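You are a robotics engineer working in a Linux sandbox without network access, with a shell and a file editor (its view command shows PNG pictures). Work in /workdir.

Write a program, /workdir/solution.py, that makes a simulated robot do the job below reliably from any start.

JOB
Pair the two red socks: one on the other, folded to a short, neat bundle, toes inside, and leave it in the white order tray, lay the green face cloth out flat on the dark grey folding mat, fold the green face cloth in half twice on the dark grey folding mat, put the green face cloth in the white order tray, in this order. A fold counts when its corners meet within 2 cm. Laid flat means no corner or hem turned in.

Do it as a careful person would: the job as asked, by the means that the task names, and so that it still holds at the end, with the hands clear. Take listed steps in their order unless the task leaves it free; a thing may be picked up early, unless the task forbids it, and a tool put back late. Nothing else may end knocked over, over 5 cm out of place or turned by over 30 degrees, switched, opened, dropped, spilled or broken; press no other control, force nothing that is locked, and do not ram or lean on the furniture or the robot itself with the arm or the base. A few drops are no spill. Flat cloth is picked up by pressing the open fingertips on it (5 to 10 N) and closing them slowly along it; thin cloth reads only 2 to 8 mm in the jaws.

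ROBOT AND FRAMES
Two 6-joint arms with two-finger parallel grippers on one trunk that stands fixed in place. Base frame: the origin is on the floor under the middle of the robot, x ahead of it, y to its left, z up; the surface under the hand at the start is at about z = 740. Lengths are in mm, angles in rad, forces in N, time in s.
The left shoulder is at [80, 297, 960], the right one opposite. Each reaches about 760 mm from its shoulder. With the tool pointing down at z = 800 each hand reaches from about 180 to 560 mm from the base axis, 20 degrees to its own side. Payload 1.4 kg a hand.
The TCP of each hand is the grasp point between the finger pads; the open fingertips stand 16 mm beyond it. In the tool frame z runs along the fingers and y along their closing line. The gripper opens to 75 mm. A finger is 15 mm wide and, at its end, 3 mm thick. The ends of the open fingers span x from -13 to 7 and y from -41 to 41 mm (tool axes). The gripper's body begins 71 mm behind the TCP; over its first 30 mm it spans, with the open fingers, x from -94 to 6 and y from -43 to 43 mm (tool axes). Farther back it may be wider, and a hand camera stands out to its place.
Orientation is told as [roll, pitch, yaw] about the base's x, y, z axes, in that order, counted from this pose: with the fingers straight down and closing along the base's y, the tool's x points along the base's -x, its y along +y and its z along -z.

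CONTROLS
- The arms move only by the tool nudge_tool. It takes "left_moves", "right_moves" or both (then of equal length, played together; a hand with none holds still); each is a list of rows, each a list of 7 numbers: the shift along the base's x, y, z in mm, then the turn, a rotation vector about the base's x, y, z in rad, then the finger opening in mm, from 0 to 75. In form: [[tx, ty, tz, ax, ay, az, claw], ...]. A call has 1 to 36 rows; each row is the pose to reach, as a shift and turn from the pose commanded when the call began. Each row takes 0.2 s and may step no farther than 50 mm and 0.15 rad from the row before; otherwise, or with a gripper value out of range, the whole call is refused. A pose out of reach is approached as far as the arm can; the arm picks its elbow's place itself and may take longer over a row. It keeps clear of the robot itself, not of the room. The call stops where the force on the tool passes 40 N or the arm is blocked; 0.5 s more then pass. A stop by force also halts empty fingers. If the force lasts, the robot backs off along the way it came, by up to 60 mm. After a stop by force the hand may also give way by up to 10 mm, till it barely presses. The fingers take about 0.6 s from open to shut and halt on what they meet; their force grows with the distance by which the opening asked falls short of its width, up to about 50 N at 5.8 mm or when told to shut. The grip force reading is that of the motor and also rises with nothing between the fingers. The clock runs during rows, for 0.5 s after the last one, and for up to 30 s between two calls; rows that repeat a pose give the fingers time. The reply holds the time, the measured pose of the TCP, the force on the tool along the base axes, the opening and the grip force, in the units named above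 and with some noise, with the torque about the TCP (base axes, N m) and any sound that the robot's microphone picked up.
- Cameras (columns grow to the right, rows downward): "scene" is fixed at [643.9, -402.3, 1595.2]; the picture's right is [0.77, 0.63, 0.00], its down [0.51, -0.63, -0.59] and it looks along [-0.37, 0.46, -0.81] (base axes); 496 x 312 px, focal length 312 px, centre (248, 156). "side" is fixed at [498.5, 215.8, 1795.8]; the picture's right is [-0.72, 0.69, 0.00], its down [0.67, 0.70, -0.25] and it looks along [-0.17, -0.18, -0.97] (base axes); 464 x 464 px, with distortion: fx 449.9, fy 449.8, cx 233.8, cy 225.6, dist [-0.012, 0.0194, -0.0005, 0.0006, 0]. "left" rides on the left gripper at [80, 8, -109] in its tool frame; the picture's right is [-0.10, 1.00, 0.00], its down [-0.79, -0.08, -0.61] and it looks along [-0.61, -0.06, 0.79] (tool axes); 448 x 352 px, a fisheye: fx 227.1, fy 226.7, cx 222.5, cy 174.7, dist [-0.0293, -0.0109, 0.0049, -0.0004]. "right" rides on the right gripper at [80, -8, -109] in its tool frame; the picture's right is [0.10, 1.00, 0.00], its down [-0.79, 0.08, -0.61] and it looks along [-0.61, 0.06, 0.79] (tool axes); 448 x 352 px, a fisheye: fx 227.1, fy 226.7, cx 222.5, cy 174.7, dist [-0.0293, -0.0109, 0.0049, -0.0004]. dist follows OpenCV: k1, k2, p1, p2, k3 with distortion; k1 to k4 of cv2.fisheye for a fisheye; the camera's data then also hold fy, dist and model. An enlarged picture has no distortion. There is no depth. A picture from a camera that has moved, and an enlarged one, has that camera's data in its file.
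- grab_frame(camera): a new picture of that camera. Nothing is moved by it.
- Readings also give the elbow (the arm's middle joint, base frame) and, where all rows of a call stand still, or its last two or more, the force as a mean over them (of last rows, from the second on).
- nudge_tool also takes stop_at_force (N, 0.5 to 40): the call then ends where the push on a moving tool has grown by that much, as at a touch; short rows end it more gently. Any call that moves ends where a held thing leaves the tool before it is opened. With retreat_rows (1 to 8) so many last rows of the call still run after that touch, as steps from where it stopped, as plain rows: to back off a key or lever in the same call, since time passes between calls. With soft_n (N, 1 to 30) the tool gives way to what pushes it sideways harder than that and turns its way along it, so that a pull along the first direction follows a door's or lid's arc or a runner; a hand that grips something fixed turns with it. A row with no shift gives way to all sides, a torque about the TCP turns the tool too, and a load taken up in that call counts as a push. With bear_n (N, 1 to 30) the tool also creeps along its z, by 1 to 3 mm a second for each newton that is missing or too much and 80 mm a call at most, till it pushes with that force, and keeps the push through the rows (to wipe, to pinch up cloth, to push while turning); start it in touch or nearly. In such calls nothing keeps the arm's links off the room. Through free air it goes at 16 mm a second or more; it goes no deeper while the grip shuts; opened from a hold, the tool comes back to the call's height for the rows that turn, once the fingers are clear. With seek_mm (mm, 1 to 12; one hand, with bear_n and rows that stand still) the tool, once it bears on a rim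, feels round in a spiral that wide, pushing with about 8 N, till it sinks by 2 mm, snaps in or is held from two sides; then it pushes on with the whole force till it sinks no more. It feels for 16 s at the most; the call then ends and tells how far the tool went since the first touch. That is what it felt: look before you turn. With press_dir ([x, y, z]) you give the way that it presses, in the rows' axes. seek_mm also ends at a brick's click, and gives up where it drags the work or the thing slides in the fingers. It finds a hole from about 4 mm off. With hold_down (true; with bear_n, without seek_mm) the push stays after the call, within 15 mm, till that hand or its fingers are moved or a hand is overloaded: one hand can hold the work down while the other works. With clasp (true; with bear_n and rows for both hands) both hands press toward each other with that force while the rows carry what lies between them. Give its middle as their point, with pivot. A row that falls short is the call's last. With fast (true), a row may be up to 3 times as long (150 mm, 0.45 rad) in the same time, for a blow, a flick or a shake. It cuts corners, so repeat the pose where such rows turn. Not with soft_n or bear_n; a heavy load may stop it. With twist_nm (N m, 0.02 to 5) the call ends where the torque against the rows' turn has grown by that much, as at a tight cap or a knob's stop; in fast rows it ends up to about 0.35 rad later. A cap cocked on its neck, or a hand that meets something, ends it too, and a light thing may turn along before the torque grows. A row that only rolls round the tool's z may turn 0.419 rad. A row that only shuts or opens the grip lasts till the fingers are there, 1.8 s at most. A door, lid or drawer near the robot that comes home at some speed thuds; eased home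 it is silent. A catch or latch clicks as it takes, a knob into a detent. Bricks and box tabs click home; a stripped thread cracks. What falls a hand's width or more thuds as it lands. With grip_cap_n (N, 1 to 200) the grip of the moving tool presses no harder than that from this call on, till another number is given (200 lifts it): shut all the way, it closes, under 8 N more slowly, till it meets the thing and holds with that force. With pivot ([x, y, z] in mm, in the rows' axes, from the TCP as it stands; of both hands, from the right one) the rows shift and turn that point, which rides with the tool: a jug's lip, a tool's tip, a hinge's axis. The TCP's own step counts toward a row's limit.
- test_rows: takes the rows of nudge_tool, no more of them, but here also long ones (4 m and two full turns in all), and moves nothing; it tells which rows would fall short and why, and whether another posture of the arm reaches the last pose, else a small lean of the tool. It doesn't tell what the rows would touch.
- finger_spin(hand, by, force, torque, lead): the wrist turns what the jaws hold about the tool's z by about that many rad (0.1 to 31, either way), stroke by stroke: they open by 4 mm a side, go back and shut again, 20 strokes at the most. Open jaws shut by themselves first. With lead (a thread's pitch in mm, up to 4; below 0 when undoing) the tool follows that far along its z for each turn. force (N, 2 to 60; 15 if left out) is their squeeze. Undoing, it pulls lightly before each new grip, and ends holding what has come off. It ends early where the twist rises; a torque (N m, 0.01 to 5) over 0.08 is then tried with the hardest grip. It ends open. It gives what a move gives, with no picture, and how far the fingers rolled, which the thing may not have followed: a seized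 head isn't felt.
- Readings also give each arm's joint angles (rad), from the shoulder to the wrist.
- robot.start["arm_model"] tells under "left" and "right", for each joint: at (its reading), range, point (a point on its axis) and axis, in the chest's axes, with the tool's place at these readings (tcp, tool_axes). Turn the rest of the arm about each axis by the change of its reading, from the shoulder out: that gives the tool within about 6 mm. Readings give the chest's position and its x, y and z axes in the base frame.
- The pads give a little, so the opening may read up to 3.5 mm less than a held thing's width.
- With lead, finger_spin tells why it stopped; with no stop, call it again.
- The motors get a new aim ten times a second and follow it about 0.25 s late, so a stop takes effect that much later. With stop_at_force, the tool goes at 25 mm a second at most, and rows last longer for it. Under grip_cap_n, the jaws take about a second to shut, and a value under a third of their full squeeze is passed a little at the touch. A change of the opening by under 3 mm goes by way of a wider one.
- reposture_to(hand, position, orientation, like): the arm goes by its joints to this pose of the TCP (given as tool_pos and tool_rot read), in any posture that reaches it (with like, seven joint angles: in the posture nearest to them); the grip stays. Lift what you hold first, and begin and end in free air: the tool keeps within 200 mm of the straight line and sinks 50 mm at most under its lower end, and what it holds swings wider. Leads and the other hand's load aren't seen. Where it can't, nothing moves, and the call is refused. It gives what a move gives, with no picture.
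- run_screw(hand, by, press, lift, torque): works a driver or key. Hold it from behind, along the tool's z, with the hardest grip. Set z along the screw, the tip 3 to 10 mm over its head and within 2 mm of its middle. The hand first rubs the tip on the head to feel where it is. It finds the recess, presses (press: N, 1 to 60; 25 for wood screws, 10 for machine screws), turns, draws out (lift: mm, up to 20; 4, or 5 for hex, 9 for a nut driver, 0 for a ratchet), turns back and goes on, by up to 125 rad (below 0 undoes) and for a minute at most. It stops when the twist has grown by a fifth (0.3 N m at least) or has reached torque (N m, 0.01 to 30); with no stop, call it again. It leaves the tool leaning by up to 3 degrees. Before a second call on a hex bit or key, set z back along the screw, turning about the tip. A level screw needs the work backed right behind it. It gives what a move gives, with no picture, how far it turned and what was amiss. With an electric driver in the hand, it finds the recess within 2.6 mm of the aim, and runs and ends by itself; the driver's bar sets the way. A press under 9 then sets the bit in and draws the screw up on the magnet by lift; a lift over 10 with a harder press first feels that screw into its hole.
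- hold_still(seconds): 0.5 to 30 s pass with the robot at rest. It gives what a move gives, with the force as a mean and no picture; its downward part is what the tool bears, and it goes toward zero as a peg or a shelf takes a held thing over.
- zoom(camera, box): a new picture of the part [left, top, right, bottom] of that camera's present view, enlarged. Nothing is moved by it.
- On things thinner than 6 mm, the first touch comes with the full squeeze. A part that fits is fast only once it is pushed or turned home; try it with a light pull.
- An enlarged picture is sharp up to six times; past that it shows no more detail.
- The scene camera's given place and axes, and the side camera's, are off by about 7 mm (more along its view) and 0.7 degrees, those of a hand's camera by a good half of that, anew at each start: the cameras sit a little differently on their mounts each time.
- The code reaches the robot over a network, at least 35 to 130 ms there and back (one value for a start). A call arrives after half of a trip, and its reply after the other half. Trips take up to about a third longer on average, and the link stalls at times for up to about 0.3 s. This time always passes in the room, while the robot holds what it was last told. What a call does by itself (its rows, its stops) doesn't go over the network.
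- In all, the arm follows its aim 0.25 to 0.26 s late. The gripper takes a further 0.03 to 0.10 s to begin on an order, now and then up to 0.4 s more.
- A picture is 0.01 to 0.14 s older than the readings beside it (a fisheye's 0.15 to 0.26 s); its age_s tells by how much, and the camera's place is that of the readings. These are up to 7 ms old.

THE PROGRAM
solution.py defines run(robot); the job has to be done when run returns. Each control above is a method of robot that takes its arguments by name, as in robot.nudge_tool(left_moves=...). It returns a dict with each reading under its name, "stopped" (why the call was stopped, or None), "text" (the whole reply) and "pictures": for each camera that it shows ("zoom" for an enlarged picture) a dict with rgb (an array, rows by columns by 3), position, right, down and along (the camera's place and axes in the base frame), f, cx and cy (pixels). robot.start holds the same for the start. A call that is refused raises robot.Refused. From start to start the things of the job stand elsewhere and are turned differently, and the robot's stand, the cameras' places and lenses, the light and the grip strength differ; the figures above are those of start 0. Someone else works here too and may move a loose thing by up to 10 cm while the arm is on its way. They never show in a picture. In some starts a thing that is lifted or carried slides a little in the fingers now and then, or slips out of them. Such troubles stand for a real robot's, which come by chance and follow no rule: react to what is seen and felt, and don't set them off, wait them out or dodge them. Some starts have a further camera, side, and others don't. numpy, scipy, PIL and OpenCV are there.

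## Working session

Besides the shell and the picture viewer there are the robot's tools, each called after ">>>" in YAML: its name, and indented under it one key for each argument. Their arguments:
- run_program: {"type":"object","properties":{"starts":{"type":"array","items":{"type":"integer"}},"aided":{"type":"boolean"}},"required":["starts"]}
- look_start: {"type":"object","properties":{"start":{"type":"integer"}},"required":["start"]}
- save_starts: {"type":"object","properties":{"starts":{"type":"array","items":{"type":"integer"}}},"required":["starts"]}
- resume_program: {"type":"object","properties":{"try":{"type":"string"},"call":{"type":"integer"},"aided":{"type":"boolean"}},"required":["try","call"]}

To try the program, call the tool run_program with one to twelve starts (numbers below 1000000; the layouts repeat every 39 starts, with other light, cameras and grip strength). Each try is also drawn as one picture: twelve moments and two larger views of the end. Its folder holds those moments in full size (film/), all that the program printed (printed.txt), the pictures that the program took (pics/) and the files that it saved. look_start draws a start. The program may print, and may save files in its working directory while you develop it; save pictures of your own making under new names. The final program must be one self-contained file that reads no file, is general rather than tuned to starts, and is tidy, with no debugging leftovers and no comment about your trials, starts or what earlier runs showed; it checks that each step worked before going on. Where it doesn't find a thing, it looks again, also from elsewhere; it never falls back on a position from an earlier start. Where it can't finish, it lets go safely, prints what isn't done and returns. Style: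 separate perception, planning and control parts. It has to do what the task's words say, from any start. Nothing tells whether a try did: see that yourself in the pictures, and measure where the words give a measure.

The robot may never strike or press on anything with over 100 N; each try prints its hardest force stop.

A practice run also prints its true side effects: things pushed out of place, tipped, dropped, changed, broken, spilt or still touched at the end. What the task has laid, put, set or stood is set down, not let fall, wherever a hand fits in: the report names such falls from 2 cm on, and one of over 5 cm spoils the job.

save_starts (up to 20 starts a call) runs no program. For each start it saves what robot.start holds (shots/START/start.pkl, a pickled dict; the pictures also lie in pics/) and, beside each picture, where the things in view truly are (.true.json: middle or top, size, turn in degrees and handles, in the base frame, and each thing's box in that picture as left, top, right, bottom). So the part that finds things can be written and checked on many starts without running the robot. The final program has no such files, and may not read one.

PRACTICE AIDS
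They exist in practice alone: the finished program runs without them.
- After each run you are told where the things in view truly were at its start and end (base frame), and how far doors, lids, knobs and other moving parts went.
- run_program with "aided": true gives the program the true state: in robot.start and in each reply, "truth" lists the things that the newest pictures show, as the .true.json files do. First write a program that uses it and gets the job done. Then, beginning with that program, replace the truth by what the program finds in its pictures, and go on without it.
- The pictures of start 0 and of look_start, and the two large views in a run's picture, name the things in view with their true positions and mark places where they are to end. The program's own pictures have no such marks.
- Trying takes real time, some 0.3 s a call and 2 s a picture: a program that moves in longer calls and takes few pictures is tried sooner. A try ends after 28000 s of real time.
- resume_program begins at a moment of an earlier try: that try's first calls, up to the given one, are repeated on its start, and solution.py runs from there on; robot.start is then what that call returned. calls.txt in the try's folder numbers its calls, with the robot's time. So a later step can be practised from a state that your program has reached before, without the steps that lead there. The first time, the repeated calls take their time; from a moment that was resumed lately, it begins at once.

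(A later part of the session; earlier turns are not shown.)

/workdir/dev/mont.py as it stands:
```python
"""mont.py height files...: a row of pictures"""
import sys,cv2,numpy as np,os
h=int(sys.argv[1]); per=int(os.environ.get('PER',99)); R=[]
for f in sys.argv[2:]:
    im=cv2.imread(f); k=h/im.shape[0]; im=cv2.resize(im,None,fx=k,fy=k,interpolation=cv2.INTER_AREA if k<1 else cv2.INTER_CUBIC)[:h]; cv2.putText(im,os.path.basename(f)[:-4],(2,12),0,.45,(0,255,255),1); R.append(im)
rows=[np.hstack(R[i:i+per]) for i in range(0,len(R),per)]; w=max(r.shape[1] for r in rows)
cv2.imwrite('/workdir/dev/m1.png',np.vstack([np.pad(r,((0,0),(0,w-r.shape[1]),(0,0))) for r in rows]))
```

>>> run_program:
  starts: [1172,1175,1178,1180,1182,1184,1186,1188,1191,1193,1196,1203]

```text
start 1172: the program ran to its end; ended at 753 s after 426 calls; force stops 1, the hardest at 40 N; side effects: none; picture: runs/054_start1172/film.png
truly, at the start (base frame, mm): white order tray top [450.0, 265.0, 744.0], turned 90.0 degrees; red sock middle [387.0, -20.0, 746.0]; red sock middle [537.0, -40.0, 746.0]; green face cloth middle [414.0, -303.0, 760.0]; dark grey folding mat top [450.0, -20.0, 742.0], turned 90.0 degrees; white order tray middle [450.0, 265.0, 760.0], turned -90.0 degrees; brown folding box lid flap middle [430.0, -507.0, 741.0], turned to 0.0 degrees (shut 90.0, open 0.0)
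truly, at the end (base frame, mm): white order tray top [450.0, 265.0, 744.0], turned 90.0 degrees; red sock middle [531.0, 268.0, 758.0]; red sock middle [532.0, 267.0, 757.0]; green face cloth middle [420.0, -29.0, 745.0]; dark grey folding mat top [450.0, -20.0, 742.0], turned 90.0 degrees; brown folding box left lid wing middle [328.0, -597.0, 741.0], turned to 0.0 degrees (shut 90.0, open 0.0); brown folding box lid flap middle [430.0, -507.0, 741.0], turned to 0.0 degrees (shut 90.0, open 0.0); brown folding box lid middle [430.0, -600.0, 741.0], turned to 0.0 degrees (shut 90.0, open 0.0); brown folding box left back ear middle [317.0, -699.0, 741.0], turned to 0.0 degrees (shut 90.0, open 0.0); brown folding box back wall middle [430.0, -698.0, 741.0], turned to -0.0 degrees (shut 90.0, open 0.0); brown folding box right lid wing middle [532.0, -597.0, 741.0], turned to 0.0 degrees (shut 90.0, open 0.0); white order tray middle [450.0, 265.0, 760.0], turned -90.0 degrees; blue t-shirt middle [504.0, 670.0, 742.0]; brown folding box left side middle [317.0, -802.0, 741.0], turned to -0.0 degrees (shut 90.0, open 0.0); brown folding box right back ear middle [543.0, -699.0, 741.0], turned to 0.0 degrees (shut 90.0, open 0.0); brown folding box middle [430.0, -802.0, 741.0], turned 0.0 degrees
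truly, parts that move: brown folding box lid flap turns from 90 (shut) to 0 (open) degrees: 0 at the start, 0 to 0 on the way, 0 at the end; brown folding box left lid wing turns from 90 (shut) to 0 (open) degrees: 0 at the start, 0 to 0 on the way, 0 at the end; brown folding box lid turns from 90 (shut) to 0 (open) degrees: 0 at the start, 0 to 0 on the way, 0 at the end; brown folding box left back ear turns from 90 (shut) to 0 (open) degrees: 0 at the start, 0 to 0 on the way, 0 at the end; brown folding box back wall turns from 90 (shut) to 0 (open) degrees: -0 at the start, -0 to -0 on the way, -0 at the end; brown folding box right lid wing turns from 90 (shut) to 0 (open) degrees: 0 at the start, 0 to 0 on the way, 0 at the end; brown folding box left side turns from 90 (shut) to 0 (open) degrees: -0 at the start, -0 to -0 on the way, -0 at the end; brown folding box right back ear turns from 90 (shut) to 0 (open) degrees: 0 at the start, 0 to 0 on the way, 0 at the end
753s stack toe cuff stow drag lay_out !left hand out of reach,  lay_out !left hand out of reach,  lay_out lay_out f1 !stopped in row 2 (left h f1 f2 !not in the spread spread spread spread spread lay_out lay_out FAIL(time) ['lay the face cloth out flat', 'fold the face cloth in half twice', 'put the face cloth in the tray']

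start 1175: the program ran to its end; ended at 684 s after 385 calls; force stops 0; side effects: none; picture: runs/054_start1175/film.png
truly, at the start (base frame, mm): white order tray top [564.0, 317.0, 744.0], turned -87.0 degrees; red sock middle [437.0, 30.0, 746.0]; red sock middle [587.0, 10.0, 746.0]; green face cloth middle [471.0, -257.0, 759.0]; dark grey folding mat top [500.0, 30.0, 742.0], turned 90.0 degrees; brown folding box lid flap middle [480.0, -457.0, 741.0], turned to 0.0 degrees (shut 90.0, open 0.0); white order tray middle [564.0, 317.0, 760.0], turned 93.0 degrees; brown folding box left lid wing middle [378.0, -547.0, 741.0], turned to 0.0 degrees (shut 90.0, open 0.0); brown folding box lid middle [480.0, -550.0, 741.0], turned to 0.0 degrees (shut 90.0, open 0.0)
truly, at the end (base frame, mm): white order tray top [564.0, 317.0, 744.0], turned -87.0 degrees; red sock middle [664.0, 333.0, 758.0]; red sock middle [661.0, 333.0, 757.0]; green face cloth middle [489.0, 11.0, 757.0]; dark grey folding mat top [500.0, 30.0, 742.0], turned 90.0 degrees; brown folding box left lid wing middle [378.0, -547.0, 741.0], turned to 0.0 degrees (shut 90.0, open 0.0); brown folding box left back ear middle [367.0, -649.0, 741.0], turned to 0.0 degrees (shut 90.0, open 0.0); brown folding box lid flap middle [480.0, -457.0, 741.0], turned to 0.0 degrees (shut 90.0, open 0.0); brown folding box lid middle [480.0, -550.0, 741.0], turned to 0.0 degrees (shut 90.0, open 0.0); brown folding box back wall middle [480.0, -648.0, 741.0], turned to -0.0 degrees (shut 90.0, open 0.0); brown folding box left side middle [367.0, -752.0, 741.0], turned to -0.0 degrees (shut 90.0, open 0.0); brown folding box right lid wing middle [582.0, -547.0, 741.0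], turned to 0.0 degrees (shut 90.0, open 0.0); brown folding box middle [480.0, -752.0, 741.0], turned 0.0 degrees; white order tray middle [564.0, 317.0, 760.0], turned 93.0 degrees; brown folding box right back ear middle [593.0, -649.0, 741.0], turned to 0.0 degrees (shut 90.0, open 0.0); blue t-shirt middle [554.0, 720.0, 742.0]
truly, parts that move: brown folding box lid flap turns from 90 (shut) to 0 (open) degrees: 0 at the start, 0 to 0 on the way, 0 at the end; brown folding box left lid wing turns from 90 (shut) to 0 (open) degrees: 0 at the start, 0 to 0 on the way, 0 at the end; brown folding box lid turns from 90 (shut) to 0 (open) degrees: 0 at the start, 0 to 0 on the way, 0 at the end; brown folding box left back ear turns from 90 (shut) to 0 (open) degrees: 0 at the start, 0 to 0 on the way, 0 at the end; brown folding box back wall turns from 90 (shut) to 0 (open) degrees: -0 at the start, -0 to -0 on the way, -0 at the end; brown folding box left side turns from 90 (shut) to 0 (open) degrees: -0 at the start, -0 to -0 on the way, -0 at the end; brown folding box right lid wing turns from 90 (shut) to 0 (open) degrees: 0 at the start, 0 to 0 on the way, 0 at the end; brown folding box right back ear turns from 90 (shut) to 0 (open) degrees: 0 at the start, 0 to 0 on the way, 0 at the end
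684s stack toe cuff stow drag lay_out lay_out !stopped in row 2 (left h lay_out f1 spread spread spread spread !stopped in row 27 (right spread spread spread spread FAIL(time) ['lay the face cloth out flat', 'fold the face cloth in half twice', 'put the face cloth in the tray']

start 1178: the program ran to its end; ended at 546 s after 331 calls; force stops 1, the hardest at 40 N; side effects: none; picture: runs/054_start1178/film.png
truly, at the start (base frame, mm): white order tray top [500.0, 265.0, 744.0], turned 90.0 degrees; red sock middle [437.0, -20.0, 746.0]; red sock middle [587.0, -40.0, 746.0]; green face cloth middle [505.0, -295.0, 759.0]; dark grey folding mat top [500.0, -20.0, 742.0], turned 90.0 degrees; white order tray middle [500.0, 265.0, 760.0], turned -90.0 degrees; brown folding box lid flap middle [480.0, -507.0, 741.0], turned to 0.0 degrees (shut 90.0, open 0.0)
truly, at the end (base frame, mm): white order tray top [500.0, 265.0, 744.0], turned 90.0 degrees; red sock middle [602.0, 285.0, 758.0]; red sock middle [598.0, 287.0, 757.0]; green face cloth middle [421.0, 266.0, 757.0]; dark grey folding mat top [500.0, -20.0, 742.0], turned 90.0 degrees; brown folding box left lid wing middle [378.0, -597.0, 741.0], turned to 0.0 degrees (shut 90.0, open 0.0); brown folding box lid flap middle [480.0, -507.0, 741.0], turned to 0.0 degrees (shut 90.0, open 0.0); brown folding box left back ear middle [367.0, -699.0, 741.0], turned to 0.0 degrees (shut 90.0, open 0.0); brown folding box lid middle [480.0, -600.0, 741.0], turned to 0.0 degrees (shut 90.0, open 0.0); brown folding box back wall middle [480.0, -698.0, 741.0], turned to -0.0 degrees (shut 90.0, open 0.0); brown folding box left side middle [367.0, -802.0, 741.0], turned to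 -0.0 degrees (shut 90.0, open 0.0); white order tray middle [500.0, 265.0, 760.0], turned -90.0 degrees; blue t-shirt middle [554.0, 670.0, 742.0]; brown folding box right lid wing middle [582.0, -597.0, 741.0], turned to 0.0 degrees (shut 90.0, open 0.0); brown folding box middle [480.0, -802.0, 741.0], turned 0.0 degrees; brown folding box right back ear middle [593.0, -699.0, 741.0], turned to 0.0 degrees (shut 90.0, open 0.0)
truly, parts that move: brown folding box lid flap turns from 90 (shut) to 0 (open) degrees: 0 at the start, 0 to 0 on the way, 0 at the end; brown folding box left lid wing turns from 90 (shut) to 0 (open) degrees: 0 at the start, 0 to 0 on the way, 0 at the end; brown folding box left back ear turns from 90 (shut) to 0 (open) degrees: 0 at the start, 0 to 0 on the way, 0 at the end; brown folding box lid turns from 90 (shut) to 0 (open) degrees: 0 at the start, 0 to 0 on the way, 0 at the end; brown folding box back wall turns from 90 (shut) to 0 (open) degrees: -0 at the start, -0 to -0 on the way, -0 at the end; brown folding box left side turns from 90 (shut) to 0 (open) degrees: -0 at the start, -0 to -0 on the way, -0 at the end; brown folding box right lid wing turns from 90 (shut) to 0 (open) degrees: 0 at the start, 0 to 0 on the way, 0 at the end; brown folding box right back ear turns from 90 (shut) to 0 (open) degrees: 0 at the start, 0 to 0 on the way, 0 at the end
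546s stack toe cuff stow drag lay_out lay_out lay_out lay_out f1 !stopped in row 2 (left h f1 f2 draw_in OK

start 1180: the program ran to its end; ended at 426 s after 263 calls; force stops 0; side effects: none; picture: runs/054_start1180/film.png
truly, at the start (base frame, mm): white order tray top [450.0, 265.0, 744.0], turned 90.0 degrees; red sock middle [387.0, -20.0, 746.0]; red sock middle [537.0, -40.0, 746.0]; green face cloth middle [469.0, -304.0, 759.0]; dark grey folding mat top [450.0, -20.0, 742.0], turned 90.0 degrees; brown folding box lid flap middle [430.0, -507.0, 741.0], turned to 0.0 degrees (shut 90.0, open 0.0); white order tray middle [450.0, 265.0, 760.0], turned -90.0 degrees; brown folding box left lid wing middle [328.0, -597.0, 741.0], turned to 0.0 degrees (shut 90.0, open 0.0); brown folding box lid middle [430.0, -600.0, 741.0], turned to 0.0 degrees (shut 90.0, open 0.0)
truly, at the end (base frame, mm): white order tray top [450.0, 265.0, 744.0], turned 90.0 degrees; red sock middle [534.0, 268.0, 757.0]; red sock middle [537.0, 268.0, 756.0]; green face cloth middle [373.0, 267.0, 757.0]; dark grey folding mat top [450.0, -20.0, 742.0], turned 90.0 degrees; brown folding box left lid wing middle [328.0, -597.0, 741.0], turned to 0.0 degrees (shut 90.0, open 0.0); brown folding box lid flap middle [430.0, -507.0, 741.0], turned to 0.0 degrees (shut 90.0, open 0.0); brown folding box lid middle [430.0, -600.0, 741.0], turned to 0.0 degrees (shut 90.0, open 0.0); brown folding box left back ear middle [317.0, -699.0, 741.0], turned to 0.0 degrees (shut 90.0, open 0.0); brown folding box back wall middle [430.0, -698.0, 741.0], turned to -0.0 degrees (shut 90.0, open 0.0); brown folding box right lid wing middle [532.0, -597.0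, 741.0], turned to 0.0 degrees (shut 90.0, open 0.0); blue t-shirt middle [504.0, 670.0, 742.0]; white order tray middle [450.0, 265.0, 760.0], turned -90.0 degrees; brown folding box left side middle [317.0, -802.0, 741.0], turned to -0.0 degrees (shut 90.0, open 0.0); brown folding box right back ear middle [543.0, -699.0, 741.0], turned to 0.0 degrees (shut 90.0, open 0.0); brown folding box middle [430.0, -802.0, 741.0], turned 0.0 degrees
truly, parts that move: brown folding box lid flap turns from 90 (shut) to 0 (open) degrees: 0 at the start, 0 to 0 on the way, 0 at the end; brown folding box left lid wing turns from 90 (shut) to 0 (open) degrees: 0 at the start, 0 to 0 on the way, 0 at the end; brown folding box lid turns from 90 (shut) to 0 (open) degrees: 0 at the start, 0 to 0 on the way, 0 at the end; brown folding box left back ear turns from 90 (shut) to 0 (open) degrees: 0 at the start, 0 to 0 on the way, 0 at the end; brown folding box back wall turns from 90 (shut) to 0 (open) degrees: -0 at the start, -0 to -0 on the way, -0 at the end; brown folding box right lid wing turns from 90 (shut) to 0 (open) degrees: 0 at the start, 0 to 0 on the way, 0 at the end; brown folding box left side turns from 90 (shut) to 0 (open) degrees: -0 at the start, -0 to -0 on the way, -0 at the end; brown folding box right back ear turns from 90 (shut) to 0 (open) degrees: 0 at the start, 0 to 0 on the way, 0 at the end
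425s stack toe cuff stow drag lay_out lay_out f1 f2 draw_in OK

start 1182: the program ran to its end; ended at 622 s after 390 calls; force stops 0; side effects: face cloth is still touched; picture: runs/054_start1182/film.png
truly, at the start (base frame, mm): white order tray top [500.0, 415.0, 744.0], turned 90.0 degrees; red sock middle [437.0, 130.0, 746.0]; red sock middle [587.0, 110.0, 746.0]; green face cloth middle [494.0, -138.0, 759.0]; dark grey folding mat top [500.0, 130.0, 742.0], turned 90.0 degrees; white order tray middle [500.0, 415.0, 760.0], turned -90.0 degrees; brown folding box lid flap middle [480.0, -357.0, 741.0], turned to 0.0 degrees (shut 90.0, open 0.0)
truly, at the end (base frame, mm): white order tray top [500.0, 415.0, 744.0], turned 90.0 degrees; red sock middle [592.0, 421.0, 759.0]; red sock middle [594.0, 416.0, 759.0]; green face cloth middle [247.0, 458.0, 757.0]; dark grey folding mat top [500.0, 130.0, 742.0], turned 90.0 degrees; brown folding box left back ear middle [367.0, -549.0, 741.0], turned to 0.0 degrees (shut 90.0, open 0.0); brown folding box left lid wing middle [378.0, -447.0, 741.0], turned to 0.0 degrees (shut 90.0, open 0.0); brown folding box left side middle [367.0, -652.0, 741.0], turned to -0.0 degrees (shut 90.0, open 0.0); brown folding box lid middle [480.0, -450.0, 741.0], turned to 0.0 degrees (shut 90.0, open 0.0); brown folding box back wall middle [480.0, -548.0, 741.0], turned to -0.0 degrees (shut 90.0, open 0.0); white order tray middle [500.0, 415.0, 760.0], turned -90.0 degrees; brown folding box lid flap middle [480.0, -357.0, 741.0], turned to 0.0 degrees (shut 90.0, open 0.0); brown folding box middle [480.0, -652.0, 741.0], turned 0.0 degrees; brown folding box left front ear middle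 [367.0, -754.0, 741.0], turned to -0.0 degrees (shut 90.0, open 0.0); brown folding box right lid wing middle [582.0, -447.0, 741.0], turned to 0.0 degrees (shut 90.0, open 0.0); brown folding box right back ear middle [593.0, -549.0, 741.0], turned to 0.0 degrees (shut 90.0, open 0.0)
truly, parts that move: brown folding box lid flap turns from 90 (shut) to 0 (open) degrees: 0 at the start, 0 to 0 on the way, 0 at the end; brown folding box left back ear turns from 90 (shut) to 0 (open) degrees: 0 at the start, 0 to 0 on the way, 0 at the end; brown folding box left lid wing turns from 90 (shut) to 0 (open) degrees: 0 at the start, 0 to 0 on the way, 0 at the end; brown folding box left side turns from 90 (shut) to 0 (open) degrees: -0 at the start, -0 to -0 on the way, -0 at the end; brown folding box lid turns from 90 (shut) to 0 (open) degrees: 0 at the start, 0 to 0 on the way, 0 at the end; brown folding box back wall turns from 90 (shut) to 0 (open) degrees: -0 at the start, -0 to -0 on the way, -0 at the end; brown folding box left front ear turns from 90 (shut) to 0 (open) degrees: -0 at the start, -0 to -0 on the way, -0 at the end; brown folding box right lid wing turns from 90 (shut) to 0 (open) degrees: 0 at the start, 0 to 0 on the way, 0 at the end
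622s stack toe cuff stow drag lay_out f1 !not in the lay_out drag !not where  drag drag !not where  drag drag !not where  drag drag !not where  drag drag !not where  drag drag !not where  drag drag !not where  drag drag !not where  drag FAIL(time) ['lay the face cloth out flat', 'fold the face cloth in half twice', 'put the face cloth in the tray']

start 1184: the program ran to its end; ended at 505 s after 278 calls; force stops 0; side effects: none; picture: runs/054_start1184/film.png
truly, at the start (base frame, mm): white order tray top [400.0, 415.0, 744.0], turned 90.0 degrees; red sock middle [337.0, 130.0, 746.0]; red sock middle [487.0, 110.0, 746.0]; green face cloth middle [395.0, -160.0, 760.0]; dark grey folding mat top [400.0, 130.0, 742.0], turned 90.0 degrees; white order tray middle [400.0, 415.0, 760.0], turned -90.0 degrees; brown folding box lid flap middle [380.0, -357.0, 741.0], turned to 0.0 degrees (shut 90.0, open 0.0); brown folding box left lid wing middle [278.0, -447.0, 741.0], turned to 0.0 degrees (shut 90.0, open 0.0); brown folding box lid middle [380.0, -450.0, 741.0], turned to 0.0 degrees (shut 90.0, open 0.0)
truly, at the end (base frame, mm): white order tray top [400.0, 415.0, 744.0], turned 90.0 degrees; red sock middle [405.0, 132.0, 747.0]; red sock middle [556.0, 155.0, 748.0]; green face cloth middle [393.0, -160.0, 759.0]; dark grey folding mat top [400.0, 130.0, 742.0], turned 90.0 degrees; brown folding box left back ear middle [267.0, -549.0, 741.0], turned to 0.0 degrees (shut 90.0, open 0.0); brown folding box left lid wing middle [278.0, -447.0, 741.0], turned to 0.0 degrees (shut 90.0, open 0.0); brown folding box lid middle [380.0, -450.0, 741.0], turned to 0.0 degrees (shut 90.0, open 0.0); brown folding box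 back wall middle [380.0, -548.0, 741.0], turned to -0.0 degrees (shut 90.0, open 0.0); white order tray middle [400.0, 415.0, 760.0], turned -90.0 degrees; brown folding box left side middle [267.0, -652.0, 741.0], turned to -0.0 degrees (shut 90.0, open 0.0); brown folding box lid flap middle [380.0, -357.0, 741.0], turned to 0.0 degrees (shut 90.0, open 0.0); brown folding box middle [380.0, -652.0, 741.0], turned 0.0 degrees; brown folding box right lid wing middle [482.0, -447.0, 741.0], turned to 0.0 degrees (shut 90.0, open 0.0); brown folding box right back ear middle [493.0, -549.0, 741.0], turned to 0.0 degrees (shut 90.0, open 0.0); brown folding box left front ear middle [267.0, -754.0, 741.0], turned to -0.0 degrees (shut 90.0, open 0.0)
truly, parts that move: brown folding box lid flap turns from 90 (shut) to 0 (open) degrees: 0 at the start, 0 to 0 on the way, 0 at the end; brown folding box left lid wing turns from 90 (shut) to 0 (open) degrees: 0 at the start, 0 to 0 on the way, 0 at the end; brown folding box lid turns from 90 (shut) to 0 (open) degrees: 0 at the start, 0 to 0 on the way, 0 at the end; brown folding box left back ear turns from 90 (shut) to 0 (open) degrees: 0 at the start, 0 to 0 on the way, 0 at the end; brown folding box back wall turns from 90 (shut) to 0 (open) degrees: -0 at the start, -0 to -0 on the way, -0 at the end; brown folding box left side turns from 90 (shut) to 0 (open) degrees: -0 at the start, -0 to -0 on the way, -0 at the end; brown folding box right lid wing turns from 90 (shut) to 0 (open) degrees: 0 at the start, 0 to 0 on the way, 0 at the end; brown folding box right back ear turns from 90 (shut) to 0 (open) degrees: 0 at the start, 0 to 0 on the way, 0 at the end
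505s stack toe cuff stow spread spread spread spread spread spread spread spread spread FAIL(time) ['pair the socks, fold them and leave them in the tray', 'lay the face cloth out flat', 'fold the face cloth in half twice', 'put the face cloth in the tray']

start 1186: the program ran to its end; ended at 452 s after 269 calls; force stops 1, the hardest at 40 N; side effects: none; picture: runs/054_start1186/film.png
truly, at the start (base frame, mm): white order tray top [450.0, 265.0, 744.0], turned 90.0 degrees; red sock middle [387.0, -20.0, 746.0]; red sock middle [537.0, -40.0, 746.0]; green face cloth middle [476.0, -313.0, 759.0]; dark grey folding mat top [450.0, -20.0, 742.0], turned 90.0 degrees; white order tray middle [450.0, 265.0, 760.0], turned -90.0 degrees; brown folding box lid flap middle [430.0, -507.0, 741.0], turned to 0.0 degrees (shut 90.0, open 0.0)
truly, at the end (base frame, mm): white order tray top [450.0, 265.0, 744.0], turned 90.0 degrees; red sock middle [531.0, 272.0, 757.0]; red sock middle [526.0, 266.0, 757.0]; green face cloth middle [379.0, 264.0, 757.0]; dark grey folding mat top [450.0, -20.0, 742.0], turned 90.0 degrees; brown folding box left lid wing middle [328.0, -597.0, 741.0], turned to 0.0 degrees (shut 90.0, open 0.0); brown folding box lid flap middle [430.0, -507.0, 741.0], turned to 0.0 degrees (shut 90.0, open 0.0); brown folding box lid middle [430.0, -600.0, 741.0], turned to 0.0 degrees (shut 90.0, open 0.0); brown folding box left back ear middle [317.0, -699.0, 741.0], turned to 0.0 degrees (shut 90.0, open 0.0); brown folding box back wall middle [430.0, -698.0, 741.0], turned to -0.0 degrees (shut 90.0, open 0.0); blue t-shirt middle [504.0, 670.0, 742.0]; brown folding box right lid wing middle [532.0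, -597.0, 741.0], turned to 0.0 degrees (shut 90.0, open 0.0); white order tray middle [450.0, 265.0, 760.0], turned -90.0 degrees; brown folding box left side middle [317.0, -802.0, 741.0], turned to -0.0 degrees (shut 90.0, open 0.0); brown folding box right back ear middle [543.0, -699.0, 741.0], turned to 0.0 degrees (shut 90.0, open 0.0); brown folding box middle [430.0, -802.0, 741.0], turned 0.0 degrees
truly, parts that move: brown folding box lid flap turns from 90 (shut) to 0 (open) degrees: 0 at the start, 0 to 0 on the way, 0 at the end; brown folding box left lid wing turns from 90 (shut) to 0 (open) degrees: 0 at the start, 0 to 0 on the way, 0 at the end; brown folding box lid turns from 90 (shut) to 0 (open) degrees: 0 at the start, 0 to 0 on the way, 0 at the end; brown folding box left back ear turns from 90 (shut) to 0 (open) degrees: 0 at the start, 0 to 0 on the way, 0 at the end; brown folding box back wall turns from 90 (shut) to 0 (open) degrees: -0 at the start, -0 to -0 on the way, -0 at the end; brown folding box right lid wing turns from 90 (shut) to 0 (open) degrees: 0 at the start, 0 to 0 on the way, 0 at the end; brown folding box left side turns from 90 (shut) to 0 (open) degrees: -0 at the start, -0 to -0 on the way, -0 at the end; brown folding box right back ear turns from 90 (shut) to 0 (open) degrees: 0 at the start, 0 to 0 on the way, 0 at the end
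452s stack !stopped in row 2 (left h stack toe cuff stow drag lay_out lay_out f1 f2 draw_in OK

start 1188: the program ran to its end; ended at 620 s after 356 calls; force stops 0; side effects: face cloth is still touched; picture: runs/054_start1188/film.png
truly, at the start (base frame, mm): white order tray top [500.0, 315.0, 744.0], turned 90.0 degrees; red sock middle [437.0, 30.0, 746.0]; red sock middle [587.0, 10.0, 746.0]; green face cloth middle [494.0, -242.0, 759.0]; dark grey folding mat top [500.0, 30.0, 742.0], turned 90.0 degrees; brown folding box lid flap middle [480.0, -457.0, 741.0], turned to 0.0 degrees (shut 90.0, open 0.0); white order tray middle [500.0, 315.0, 760.0], turned -90.0 degrees
truly, at the end (base frame, mm): white order tray top [500.0, 315.0, 744.0], turned 90.0 degrees; red sock middle [599.0, 337.0, 757.0]; red sock middle [599.0, 335.0, 756.0]; green face cloth middle [234.0, 512.0, 748.0]; dark grey folding mat top [500.0, 30.0, 742.0], turned 90.0 degrees; brown folding box left lid wing middle [378.0, -547.0, 741.0], turned to 0.0 degrees (shut 90.0, open 0.0); brown folding box left back ear middle [367.0, -649.0, 741.0], turned to 0.0 degrees (shut 90.0, open 0.0); brown folding box lid flap middle [480.0, -457.0, 741.0], turned to 0.0 degrees (shut 90.0, open 0.0); brown folding box lid middle [480.0, -550.0, 741.0], turned to 0.0 degrees (shut 90.0, open 0.0); brown folding box back wall middle [480.0, -648.0, 741.0], turned to -0.0 degrees (shut 90.0, open 0.0); brown folding box left side middle [367.0, -752.0, 741.0], turned to -0.0 degrees (shut 90.0, open 0.0); white order tray middle [500.0, 315.0, 760.0], turned -90.0 degrees; brown folding box right lid wing middle [582.0, -547.0, 741.0], turned to 0.0 degrees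 (shut 90.0, open 0.0); brown folding box middle [480.0, -752.0, 741.0], turned 0.0 degrees; blue t-shirt middle [554.0, 720.0, 742.0]; brown folding box right back ear middle [593.0, -649.0, 741.0], turned to 0.0 degrees (shut 90.0, open 0.0)
truly, parts that move: brown folding box lid flap turns from 90 (shut) to 0 (open) degrees: 0 at the start, 0 to 0 on the way, 0 at the end; brown folding box left lid wing turns from 90 (shut) to 0 (open) degrees: 0 at the start, 0 to 0 on the way, 0 at the end; brown folding box left back ear turns from 90 (shut) to 0 (open) degrees: 0 at the start, 0 to 0 on the way, 0 at the end; brown folding box lid turns from 90 (shut) to 0 (open) degrees: 0 at the start, 0 to 0 on the way, 0 at the end; brown folding box back wall turns from 90 (shut) to 0 (open) degrees: -0 at the start, -0 to -0 on the way, -0 at the end; brown folding box left side turns from 90 (shut) to 0 (open) degrees: -0 at the start, -0 to -0 on the way, -0 at the end; brown folding box right lid wing turns from 90 (shut) to 0 (open) degrees: 0 at the start, 0 to 0 on the way, 0 at the end; brown folding box right back ear turns from 90 (shut) to 0 (open) degrees: 0 at the start, 0 to 0 on the way, 0 at the end
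620s stack toe cuff stow drag lay_out lay_out f1 f2 spread !stopped in row 4 (right  spread spread spread lay_out lay_out FAIL(time) ['lay the face cloth out flat', 'fold the face cloth in half twice', 'put the face cloth in the tray']

start 1191: the program ran to its end; ended at 586 s after 341 calls; force stops 10, the hardest at 57 N; side effects: order tray was pushed out of place; picture: runs/054_start1191/film.png
truly, at the start (base frame, mm): white order tray top [498.0, 227.0, 744.0], turned -89.0 degrees; red sock middle [287.0, -70.0, 746.0]; red sock middle [437.0, -90.0, 746.0]; green face cloth middle [309.0, -353.0, 760.0]; dark grey folding mat top [350.0, -70.0, 742.0], turned 90.0 degrees; white order tray middle [498.0, 227.0, 760.0], turned 91.0 degrees; brown folding box lid flap middle [330.0, -557.0, 741.0], turned to 0.0 degrees (shut 90.0, open 0.0); brown folding box lid middle [330.0, -650.0, 741.0], turned to 0.0 degrees (shut 90.0, open 0.0)
truly, at the end (base frame, mm): white order tray top [483.0, 277.0, 744.0], turned -96.0 degrees; red sock middle [256.0, -223.0, 755.0]; red sock middle [463.0, -102.0, 747.0]; green face cloth middle [309.0, -353.0, 760.0]; dark grey folding mat top [350.0, -70.0, 742.0], turned 90.0 degrees; brown folding box lid flap middle [330.0, -557.0, 741.0], turned to 0.0 degrees (shut 90.0, open 0.0); brown folding box left lid wing middle [228.0, -647.0, 741.0], turned to 0.0 degrees (shut 90.0, open 0.0); brown folding box lid middle [330.0, -650.0, 741.0], turned to 0.0 degrees (shut 90.0, open 0.0); blue t-shirt middle [404.0, 620.0, 742.0]; brown folding box right lid wing middle [432.0, -647.0, 741.0], turned to 0.0 degrees (shut 90.0, open 0.0); brown folding box left back ear middle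 [217.0, -749.0, 741.0], turned to 0.0 degrees (shut 90.0, open 0.0); brown folding box back wall middle [330.0, -748.0, 741.0], turned to -0.0 degrees (shut 90.0, open 0.0); white order tray middle [483.0, 277.0, 760.0], turned 84.0 degrees; brown folding box right back ear middle [443.0, -749.0, 741.0], turned to 0.0 degrees (shut 90.0, open 0.0); brown folding box left side middle [217.0, -852.0, 741.0], turned to -0.0 degrees (shut 90.0, open 0.0); brown folding box middle [330.0, -852.0, 741.0], turned 0.0 degrees
truly, parts that move: brown folding box lid flap turns from 90 (shut) to 0 (open) degrees: 0 at the start, 0 to 0 on the way, 0 at the end; brown folding box lid turns from 90 (shut) to 0 (open) degrees: 0 at the start, 0 to 0 on the way, 0 at the end; brown folding box left lid wing turns from 90 (shut) to 0 (open) degrees: 0 at the start, 0 to 0 on the way, 0 at the end; brown folding box right lid wing turns from 90 (shut) to 0 (open) degrees: 0 at the start, 0 to 0 on the way, 0 at the end; brown folding box left back ear turns from 90 (shut) to 0 (open) degrees: 0 at the start, 0 to 0 on the way, 0 at the end; brown folding box back wall turns from 90 (shut) to 0 (open) degrees: -0 at the start, -0 to -0 on the way, -0 at the end; brown folding box right back ear turns from 90 (shut) to 0 (open) degrees: 0 at the start, 0 to 0 on the way, 0 at the end; brown folding box left side turns from 90 (shut) to 0 (open) degrees: -0 at the start, -0 to -0 on the way, -0 at the end
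586s stack !not in the stack !stopped in row 6 (right  spread spread !stopped in row 20 (left  spread !stopped in row 8 (right  spread !right hand out of reach, spread !stopped in row 7 (right  spread !stopped in row 7 (right  spread !right hand out of reach, spread spread !stopped in row 16 (right spread !stopped in row 5 (right  spread !stopped in row 6 (right  spread !stopped in row 4 (right  spread spread spread !stopped in row 6 (right  spread spread !stopped in row 5 (right  FAIL(time) ['pair the socks, fold them and leave them in the tray', 'lay the face cloth out flat', 'fold the face cloth in half twice', 'put the face cloth in the tray']

start 1193: the program ran to its end; ended at 373 s after 234 calls; force stops 0; side effects: none; picture: runs/054_start1193/film.png
truly, at the start (base frame, mm): white order tray top [450.0, 315.0, 744.0], turned 90.0 degrees; red sock middle [387.0, 30.0, 746.0]; red sock middle [573.0, 17.0, 746.0]; green face cloth middle [410.0, -244.0, 759.0]; dark grey folding mat top [450.0, 30.0, 742.0], turned 90.0 degrees; white order tray middle [450.0, 315.0, 760.0], turned -90.0 degrees; brown folding box lid flap middle [430.0, -457.0, 741.0], turned to 0.0 degrees (shut 90.0, open 0.0); brown folding box left lid wing middle [328.0, -547.0, 741.0], turned to 0.0 degrees (shut 90.0, open 0.0); brown folding box lid middle [430.0, -550.0, 741.0], turned to 0.0 degrees (shut 90.0, open 0.0)
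truly, at the end (base frame, mm): white order tray top [450.0, 315.0, 744.0], turned 90.0 degrees; red sock middle [533.0, 318.0, 760.0]; red sock middle [536.0, 319.0, 759.0]; green face cloth middle [379.0, 305.0, 757.0]; dark grey folding mat top [450.0, 30.0, 742.0], turned 90.0 degrees; brown folding box left lid wing middle [328.0, -547.0, 741.0], turned to 0.0 degrees (shut 90.0, open 0.0); brown folding box left back ear middle [317.0, -649.0, 741.0], turned to 0.0 degrees (shut 90.0, open 0.0); brown folding box lid flap middle [430.0, -457.0, 741.0], turned to 0.0 degrees (shut 90.0, open 0.0); brown folding box lid middle [430.0, -550.0, 741.0], turned to 0.0 degrees (shut 90.0, open 0.0); brown folding box back wall middle [430.0, -648.0, 741.0], turned to -0.0 degrees (shut 90.0, open 0.0); white order tray middle [450.0, 315.0, 760.0], turned -90.0 degrees; brown folding box left side middle [317.0, -752.0, 741.0], turned to -0.0 degrees (shut 90.0, open 0.0); brown folding box right lid wing middle [532.0, -547.0, 741.0], turned to 0.0 degrees (shut 90.0, open 0.0); brown folding box middle [430.0, -752.0, 741.0], turned 0.0 degrees; blue t-shirt middle [504.0, 720.0, 742.0]; brown folding box right back ear middle [543.0, -649.0, 741.0], turned to 0.0 degrees (shut 90.0, open 0.0)
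truly, parts that move: brown folding box lid flap turns from 90 (shut) to 0 (open) degrees: 0 at the start, 0 to 0 on the way, 0 at the end; brown folding box left lid wing turns from 90 (shut) to 0 (open) degrees: 0 at the start, 0 to 0 on the way, 0 at the end; brown folding box lid turns from 90 (shut) to 0 (open) degrees: 0 at the start, 0 to 0 on the way, 0 at the end; brown folding box left back ear turns from 90 (shut) to 0 (open) degrees: 0 at the start, 0 to 0 on the way, 0 at the end; brown folding box back wall turns from 90 (shut) to 0 (open) degrees: -0 at the start, -0 to -0 on the way, -0 at the end; brown folding box left side turns from 90 (shut) to 0 (open) degrees: -0 at the start, -0 to -0 on the way, -0 at the end; brown folding box right lid wing turns from 90 (shut) to 0 (open) degrees: 0 at the start, 0 to 0 on the way, 0 at the end; brown folding box right back ear turns from 90 (shut) to 0 (open) degrees: 0 at the start, 0 to 0 on the way, 0 at the end
373s stack toe cuff stow drag lay_out f1 f2 draw_in OK

start 1196: the program ran to its end; ended at 389 s after 232 calls; force stops 0; side effects: none; picture: runs/054_start1196/film.png
truly, at the start (base frame, mm): white order tray top [450.0, 365.0, 744.0], turned 90.0 degrees; red sock middle [387.0, 80.0, 746.0]; red sock middle [537.0, 60.0, 746.0]; green face cloth middle [436.0, -192.0, 760.0]; dark grey folding mat top [450.0, 80.0, 742.0], turned 90.0 degrees; white order tray middle [450.0, 365.0, 760.0], turned -90.0 degrees
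truly, at the end (base frame, mm): white order tray top [450.0, 365.0, 744.0], turned 90.0 degrees; red sock middle [533.0, 368.0, 758.0]; red sock middle [537.0, 366.0, 757.0]; green face cloth middle [383.0, 357.0, 757.0]; dark grey folding mat top [450.0, 80.0, 742.0], turned 90.0 degrees; brown folding box left lid wing middle [328.0, -497.0, 741.0], turned to 0.0 degrees (shut 90.0, open 0.0); brown folding box left back ear middle [317.0, -599.0, 741.0], turned to 0.0 degrees (shut 90.0, open 0.0); brown folding box lid middle [430.0, -500.0, 741.0], turned to 0.0 degrees (shut 90.0, open 0.0); brown folding box lid flap middle [430.0, -407.0, 741.0], turned to 0.0 degrees (shut 90.0, open 0.0); brown folding box back wall middle [430.0, -598.0, 741.0], turned to -0.0 degrees (shut 90.0, open 0.0); brown folding box left side middle [317.0, -702.0, 741.0], turned to -0.0 degrees (shut 90.0, open 0.0); white order tray middle [450.0, 365.0, 760.0], turned -90.0 degrees; brown folding box middle [430.0, -702.0, 741.0], turned 0.0 degrees; brown folding box right lid wing middle [532.0, -497.0, 741.0], turned to 0.0 degrees (shut 90.0, open 0.0); brown folding box right back ear middle [543.0, -599.0, 741.0], turned to 0.0 degrees (shut 90.0, open 0.0); brown folding box left front ear middle [317.0, -804.0, 741.0], turned to -0.0 degrees (shut 90.0, open 0.0)
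truly, parts that move: brown folding box left lid wing turns from 90 (shut) to 0 (open) degrees: 0 at the start, 0 to 0 on the way, 0 at the end; brown folding box left back ear turns from 90 (shut) to 0 (open) degrees: 0 at the start, 0 to 0 on the way, 0 at the end; brown folding box lid turns from 90 (shut) to 0 (open) degrees: 0 at the start, 0 to 0 on the way, 0 at the end; brown folding box lid flap turns from 90 (shut) to 0 (open) degrees: 0 at the start, 0 to 0 on the way, 0 at the end; brown folding box back wall turns from 90 (shut) to 0 (open) degrees: -0 at the start, -0 to -0 on the way, -0 at the end; brown folding box left side turns from 90 (shut) to 0 (open) degrees: -0 at the start, -0 to -0 on the way, -0 at the end; brown folding box right lid wing turns from 90 (shut) to 0 (open) degrees: 0 at the start, 0 to 0 on the way, 0 at the end; brown folding box right back ear turns from 90 (shut) to 0 (open) degrees: 0 at the start, 0 to 0 on the way, 0 at the end
389s stack toe cuff stow drag lay_out f1 f2 draw_in OK

start 1203: the program ran to its end; ended at 389 s after 234 calls; force stops 0; side effects: none; picture: runs/054_start1203/film.png
truly, at the start (base frame, mm): white order tray top [400.0, 365.0, 744.0], turned 90.0 degrees; red sock middle [337.0, 80.0, 746.0]; red sock middle [487.0, 60.0, 746.0]; green face cloth middle [440.0, -203.0, 759.0]; dark grey folding mat top [400.0, 80.0, 742.0], turned 90.0 degrees; white order tray middle [400.0, 365.0, 760.0], turned -90.0 degrees; brown folding box lid flap middle [380.0, -407.0, 741.0], turned to 0.0 degrees (shut 90.0, open 0.0)
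truly, at the end (base frame, mm): white order tray top [400.0, 365.0, 744.0], turned 90.0 degrees; red sock middle [486.0, 368.0, 757.0]; red sock middle [477.0, 365.0, 758.0]; green face cloth middle [326.0, 354.0, 757.0]; dark grey folding mat top [400.0, 80.0, 742.0], turned 90.0 degrees; brown folding box left lid wing middle [278.0, -497.0, 741.0], turned to 0.0 degrees (shut 90.0, open 0.0); brown folding box left back ear middle [267.0, -599.0, 741.0], turned to 0.0 degrees (shut 90.0, open 0.0); brown folding box lid middle [380.0, -500.0, 741.0], turned to 0.0 degrees (shut 90.0, open 0.0); brown folding box lid flap middle [380.0, -407.0, 741.0], turned to 0.0 degrees (shut 90.0, open 0.0); brown folding box back wall middle [380.0, -598.0, 741.0], turned to -0.0 degrees (shut 90.0, open 0.0); white order tray middle [400.0, 365.0, 760.0], turned -90.0 degrees; brown folding box left side middle [267.0, -702.0, 741.0], turned to -0.0 degrees (shut 90.0, open 0.0); brown folding box right lid wing middle [482.0, -497.0, 741.0], turned to 0.0 degrees (shut 90.0, open 0.0); brown folding box middle [380.0, -702.0, 741.0], turned 0.0 degrees; brown folding box right back ear middle [493.0, -599.0, 741.0], turned to 0.0 degrees (shut 90.0, open 0.0); brown folding box left front ear middle [267.0, -804.0, 741.0], turned to -0.0 degrees (shut 90.0, open 0.0)
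truly, parts that move: brown folding box lid flap turns from 90 (shut) to 0 (open) degrees: 0 at the start, 0 to 0 on the way, 0 at the end; brown folding box left lid wing turns from 90 (shut) to 0 (open) degrees: 0 at the start, 0 to 0 on the way, 0 at the end; brown folding box left back ear turns from 90 (shut) to 0 (open) degrees: 0 at the start, 0 to 0 on the way, 0 at the end; brown folding box lid turns from 90 (shut) to 0 (open) degrees: 0 at the start, 0 to 0 on the way, 0 at the end; brown folding box back wall turns from 90 (shut) to 0 (open) degrees: -0 at the start, -0 to -0 on the way, -0 at the end; brown folding box left side turns from 90 (shut) to 0 (open) degrees: -0 at the start, -0 to -0 on the way, -0 at the end; brown folding box right lid wing turns from 90 (shut) to 0 (open) degrees: 0 at the start, 0 to 0 on the way, 0 at the end; brown folding box right back ear turns from 90 (shut) to 0 (open) degrees: 0 at the start, 0 to 0 on the way, 0 at the end
388s stack toe cuff stow drag lay_out f1 f2 draw_in OK
```

```bash
cd /workdir; awk '/== DO f1/{f=1} f' runs/054_start1182/log.txt | head -48 | cut -c1-175 | sed 's/ nudge//; s/Fz=/F/g'
```

```text
== DO f1 1.7 l[561.2 235.9]y-65l28>[328.5 218.5]y-110 r[564.3 -10.8]y65l36>[338.6 -22.4]y120 edges l[584.5 241.6]>[304.8 222.3] r[587.1 -18.1]>[316.4 -31.5]
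place [447.9 123.3] 1.940630582606491 lead [0. 0. 0.] tilts [1, 1]
#157 [285|1795]  L19 [561.  247.6 825.1] F1.1 g=33.7/0 R19 [572.2 -24.2 829. ] F2.1 g=32.8/0
drift [-1.  0.] 0.004
drift [-1.  0.] 0.008
#160 [287|1801]  L3 [570.3 246.5 771.4] F0.1 g=33.7/0 R3 [574.6 -22.  772. ] F0.3 g=32.8/0
#161 [288|1803]  L2 [575.3 244.5 746.9] F-0.5 g=33.7/0 R2 [578.  -19.  748.1] F1.4 g=32.8/0
close_in l [-4.9  3.7 25. ] > [0.2 1.7 0.6] r [-3.7 -4.2 24.9] > [-0.2 -1.3  1. ]
#162 [289|1807]  L3 [574.7 244.5 741.5] F5.9 g=33.8/0 R3 [579.5 -17.9 740.6] F6.6 g=32.8/0
#163 [291|1816] {'grip_cap_n': 200} L7 [570.  238.1 742. ] F6.3 g=0.0/2 R7 [574.9  -7.8 741.4] F6.4 g=2.6/35
#164 [292|1823] {'grip_cap_n': 45} L3 [566.6 231.7 743.8] F0.2 g=0.0/1 R3 [572.9  -2.9 744. ] F0.9 g=2.6/35
#165 [294|1829]  L3 [554.1 225.2 763.6] F-1.3 g=0.0/0 R3 [552.6  -0.3 750.7] F-3.1 g=2.6/35
#166 [295|1833]  L2 [576.6 228.4 774.2] F0.1 g=0.0/0 R2 [593.8   4.  795.4] F1.0 g=2.6/34
close_in l [-19.7  -9.9   7.8] > [ 2.8 -6.7 18.4] r [-27.5   6.   -5.4] > [13.7 10.3 39.4]
#167 [296|1837]  L5 [561.8 252.8 789.9] F-4.1 g=29.8/0 R5 [583.5 -28.4 813.8] F0.5 g=29.9/0
#168 [301|1841]  L16 [266.  500.4 936. ] F1.5 g=39.9/0 R16 [ 257.3 -495.9  938.8] F-2.3 g=39.8/0
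SETBACK the fabric is not in the fingers
#169 [302|1842]  L1 [264.5 499.1 936.3] F-0.4 g=39.9/0 R1 [ 258.  -495.8  940.5] F-2.3 g=39.8/0
#170 [303|1843]  L4 [264.2 499.  936.3] F2.8 g=39.9/0 R4 [ 258.  -496.1  940.1] F-2.2 g=39.8/0
== LOOK 9 call 173 274 276 275 276 t6 d7 m-9 y7 at [467.3 111.7] tray [500. 414.]
#175 [310|1857]  L17 [ 401.4  186.1 1064.4] F-3.6 g=39.9/0
#178 [314|1864]  L16 [264.2 496.6 943.1] F2.5 g=39.9/0
== ABOVE 277 280 280 278 t6 d0 at [468.4 110.2] off [ 1.1 -1.5]
== DO lay_out -2.6 l[340.5 218.5]y-85l8>[328.4 261.1]y-95 r[370.1 -24. ]y95l12>[313.9  15.5]y85 edges l[316.5 216.8]>[304.4 262.5] r[346.3 -27. ]>[289.9  16.9]
#179 [319|1869]  L17 [325.7 217.5 821.2] F1.7 g=33.4/0 R17 [355.6 -26.3 822. ] F1.2 g=33.0/0
drift [ 0. -1.] 0.006
drift [1. 6.] 0.004
#182 [320|1875]  L3 [324.8 217.1 770.7] F2.0 g=33.4/0 R3 [358.8 -21.1 771.3] F1.5 g=33.0/0
#183 [321|1877]  L2 [325.5 216.7 743.9] F2.4 g=33.4/0 R2 [354.4 -18.9 745.9] F2.4 g=33.0/0
close_in l [ 0.8  1.1 26.5] > [ 1.4  0.6 -0.3] r [ 4.2 -1.7 26.7] > [-0.2  0.5  1.3]
#184 [322|1880]  L2 [324.8 216.6 740.7] F6.8 g=33.5/1 R2 [354.5 -17.9 742.9] F9.1 g=33.2/1
#185 [324|1888] {'grip_cap_n': 200} L7 [340.7 217.1 740.9] F8.1 g=3.6/55 R7 [365.4 -17.3 743.4] F9.6 g=3.7/23
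#186 [326|1891] {'grip_cap_n': 45} L2 [341.5 217.4 741.5] F3.8 g=3.6/55 R2 [369.7 -16.  745.2] F3.0 g=3.2/55
#187 [327|1895]  L3 [344.2 217.6 764.5] F-2.0 g=3.6/55 R3 [369.6 -17.8 761.5] F-2.2 g=3.2/55
#188 [329|1905]  L9 [ 575.3  232.2 1068.6] F-4.2 g=3.6/55 R9 [ 558.7   18.1 1069.8] F-4.4 g=2.2/55
#189 [330|1909]  L2 [ 573.2  245.6 1062.3] F-5.2 g=3.6/55 R2 [ 559.     4.2 1041.3] F2.9 g=2.2/55
#190 [332|1913]  L3 [ 573.2  241.1 1061.8] F-3.6 g=3.6/55 R3 [ 558.2   -8.1 1046.3] F4.4 g=2.2/55
#191 [334|1920]  L8 [ 696.9  233.8 1034.9] F-3.9 g=3.6/55 R8 [ 685.2  -10.7 1036.5] F-3.1 g=2.2/55
#192 [338|1933]  L17 [331.8 258.8 757.2] F-2.5 g=3.4/55 R17 [315.   17.7 755.6] F-3.4 g=2.2/55
#193 [339|1936]  L1 [329.1 262.6 756.8] F-2.0 g=3.4/55 R1 [315.5  17.1 758. ] F-2.8 g=2.2/55
#194 [340|1939]  L1 [330.2 262.6 756.8] F-1.7 g=3.4/56 R1 [314.7  15.8 756.7] F-2.2 g=2.2/56
#195 [340|1943]  L1 [329.5 263.5 756. ] F-0.7 g=3.4/55 R1 [314.4  15.5 757.6] F-2.4 g=2.2/55
close_in l [ 3.2 -7.3  2.2] > [ 0.9 -2.6  1. ] r [1.4 7.4 0.6] > [0.9 5.2 2.6]
#196 [342|1949]  L5 [315.5 282.4 810.1] F-0.3 g=29.6/0 R5 [293.2 -12.3 802.7] F-1.4 g=29.8/0
#197 [347|1964]  L17 [259.1 496.7 938.6] F-3.5 g=39.7/0 R17 [ 261.3 -497.   939. ] F-3.2 g=40.0/0
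== LOOK 10 call 200 73 405 73 405 t60 d4516 m-441 y23 at [220.7 544.6] tray [500. 414.]
== DO drag -3.0 l[281.1 364.1]y-40l0>[482.5  50.9]y5 edges l[267.  344.6]>[493.8  29.7]
#202 [353|1986]  L10 [272.2 348.7 819.2] F1.1 g=32.8/0
```

```bash
cd /workdir; tac runs/054_start1188/log.txt | awk '{print} /== DO lay_out/{exit}' | tac | cut -c1-175 | sed 's/ nudge//; s/Fz=/F/g'; PER=7 python3 dev/mont.py 240 $(ls runs/054_start1182/s0[6-9]_*.png runs/054_start1182/s1[01]_*.png) $(ls runs/054_start1188/s[01][0-9]_*.png | tail -8)
```

```text
== DO lay_out -2.0 l[471.4  59.3]y-135l4>[327.5 146.1]y-90 r[ 308.5 -113.4]y40l12>[326.9 -99.9]y85 edges l[487.9  41.9]>[303.5 146.2] r[ 323.4 -132.2]>[302.9 -99.8]
#335 [588|3201]  L24 [463.8  65.8 820.6] F0.5 g=33.3/0
#336 [591|3205]  R13 [ 324.5 -123.4  822.4] F1.2 g=33.0/0
drift [ 1. -3.] 0.004
drift [1. 3.] 0.004
#339 [593|3209]  L3 [486.8  49.7 771.9] F-0.6 g=33.3/0 R3 [ 325.2 -121.7  772.1] F2.3 g=33.0/0
#340 [594|3212]  L2 [489.9  42.9 752.8] F1.7 g=33.3/0 R2 [ 319.1 -124.5  745.7] F2.8 g=33.0/0
close_in l [ 2.7  5.1 28.2] > [ 5.9 -1.8  9.1] r [ 5.1  1.3 27.5] > [-1.  -1.4  1.1]
#341 [595|3215]  L2 [486.6  43.1 740.3] F6.5 g=33.3/0 R2 [ 320.2 -123.4  741.9] F7.1 g=33.0/0
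#342 [597|3225] {'grip_cap_n': 200} L7 [478.9  52.  740.9] F7.9 g=2.8/34 R7 [ 309.7 -109.6  743.3] F11.7 g=3.1/27
#343 [598|3230] {'grip_cap_n': 45} L2 [477.8  52.7 742.2] F1.2 g=3.1/34 R2 [ 310.1 -109.   744.1] F7.0 g=2.7/57
#344 [599|3236]  L3 [472.8  57.3 765. ] F-3.0 g=3.1/34 R3 [ 308.4 -108.1  764.1] F-2.3 g=2.7/57
#345 [602|3250]  L10 [ 577.3  128.4 1040.6] F-0.5 g=2.2/57 R10 [ 575.8  -81.6 1070.8] F-6.6 g=2.4/57
#346 [603|3255]  L2 [ 577.7  140.9 1046.2] F4.5 g=2.2/57 R2 [ 576.9  -96.1 1044.1] F3.9 g=2.4/57
#347 [604|3260]  L3 [ 578.   142.4 1046.1] F4.7 g=2.2/57 R3 [ 577.1 -110.2 1047.4] F5.1 g=2.4/58
#348 [606|3264]  L3 [ 580.   136.2 1047.1] F5.0 g=2.2/57 R3 [ 577.5 -122.1 1049.6] F4.3 g=2.4/57
#349 [608|3273]  L8 [ 699.4  146.8 1039.8] F-2.2 g=2.2/58 R8 [ 700.  -104.9 1040.1] F-3.4 g=2.3/57
#350 [612|3291]  L17 [332.9 142.2 760.7] F-2.1 g=2.2/57 R17 [ 333.5 -103.9  754.9] F-2.6 g=2.3/57
#351 [613|3295]  L1 [330.1 145.6 758.3] F-3.0 g=2.2/57 R1 [ 331.3 -105.1  760.2] F-1.8 g=2.3/57
#352 [614|3299]  L1 [328.9 145.5 756.6] F-2.4 g=2.2/57 R1 [ 326.6 -107.6  757.1] F-2.9 g=2.3/57
#353 [614|3302]  L1 [329.  146.7 756.2] F-2.9 g=2.2/58 R1 [ 327.1 -107.5  756.7] F-3.7 g=2.3/57
close_in l [ 5.3 -8.9  5.7] > [ 1.5 -4.4  1.2] r [ 6.7  9.3 -0.1] > [0.2 5.6 1.7]
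#354 [616|3309]  L5 [311.9 172.2 808.1] F-0.8 g=30.0/0 R5 [ 307.8 -133.5  806.8] F-1.0 g=29.8/0
#355 [620|3323]  L17 [261.8 497.3 940.8] F-2.9 g=40.2/0 R17 [ 263.2 -495.2  941.4] F-2.0 g=39.8/0
STORY 620s stack toe cuff stow drag lay_out lay_out f1 f2 spread !stopped in row 4 (right  spread spread spread lay_out lay_out FAIL(time) ['lay the face cloth out flat', 'fol
```

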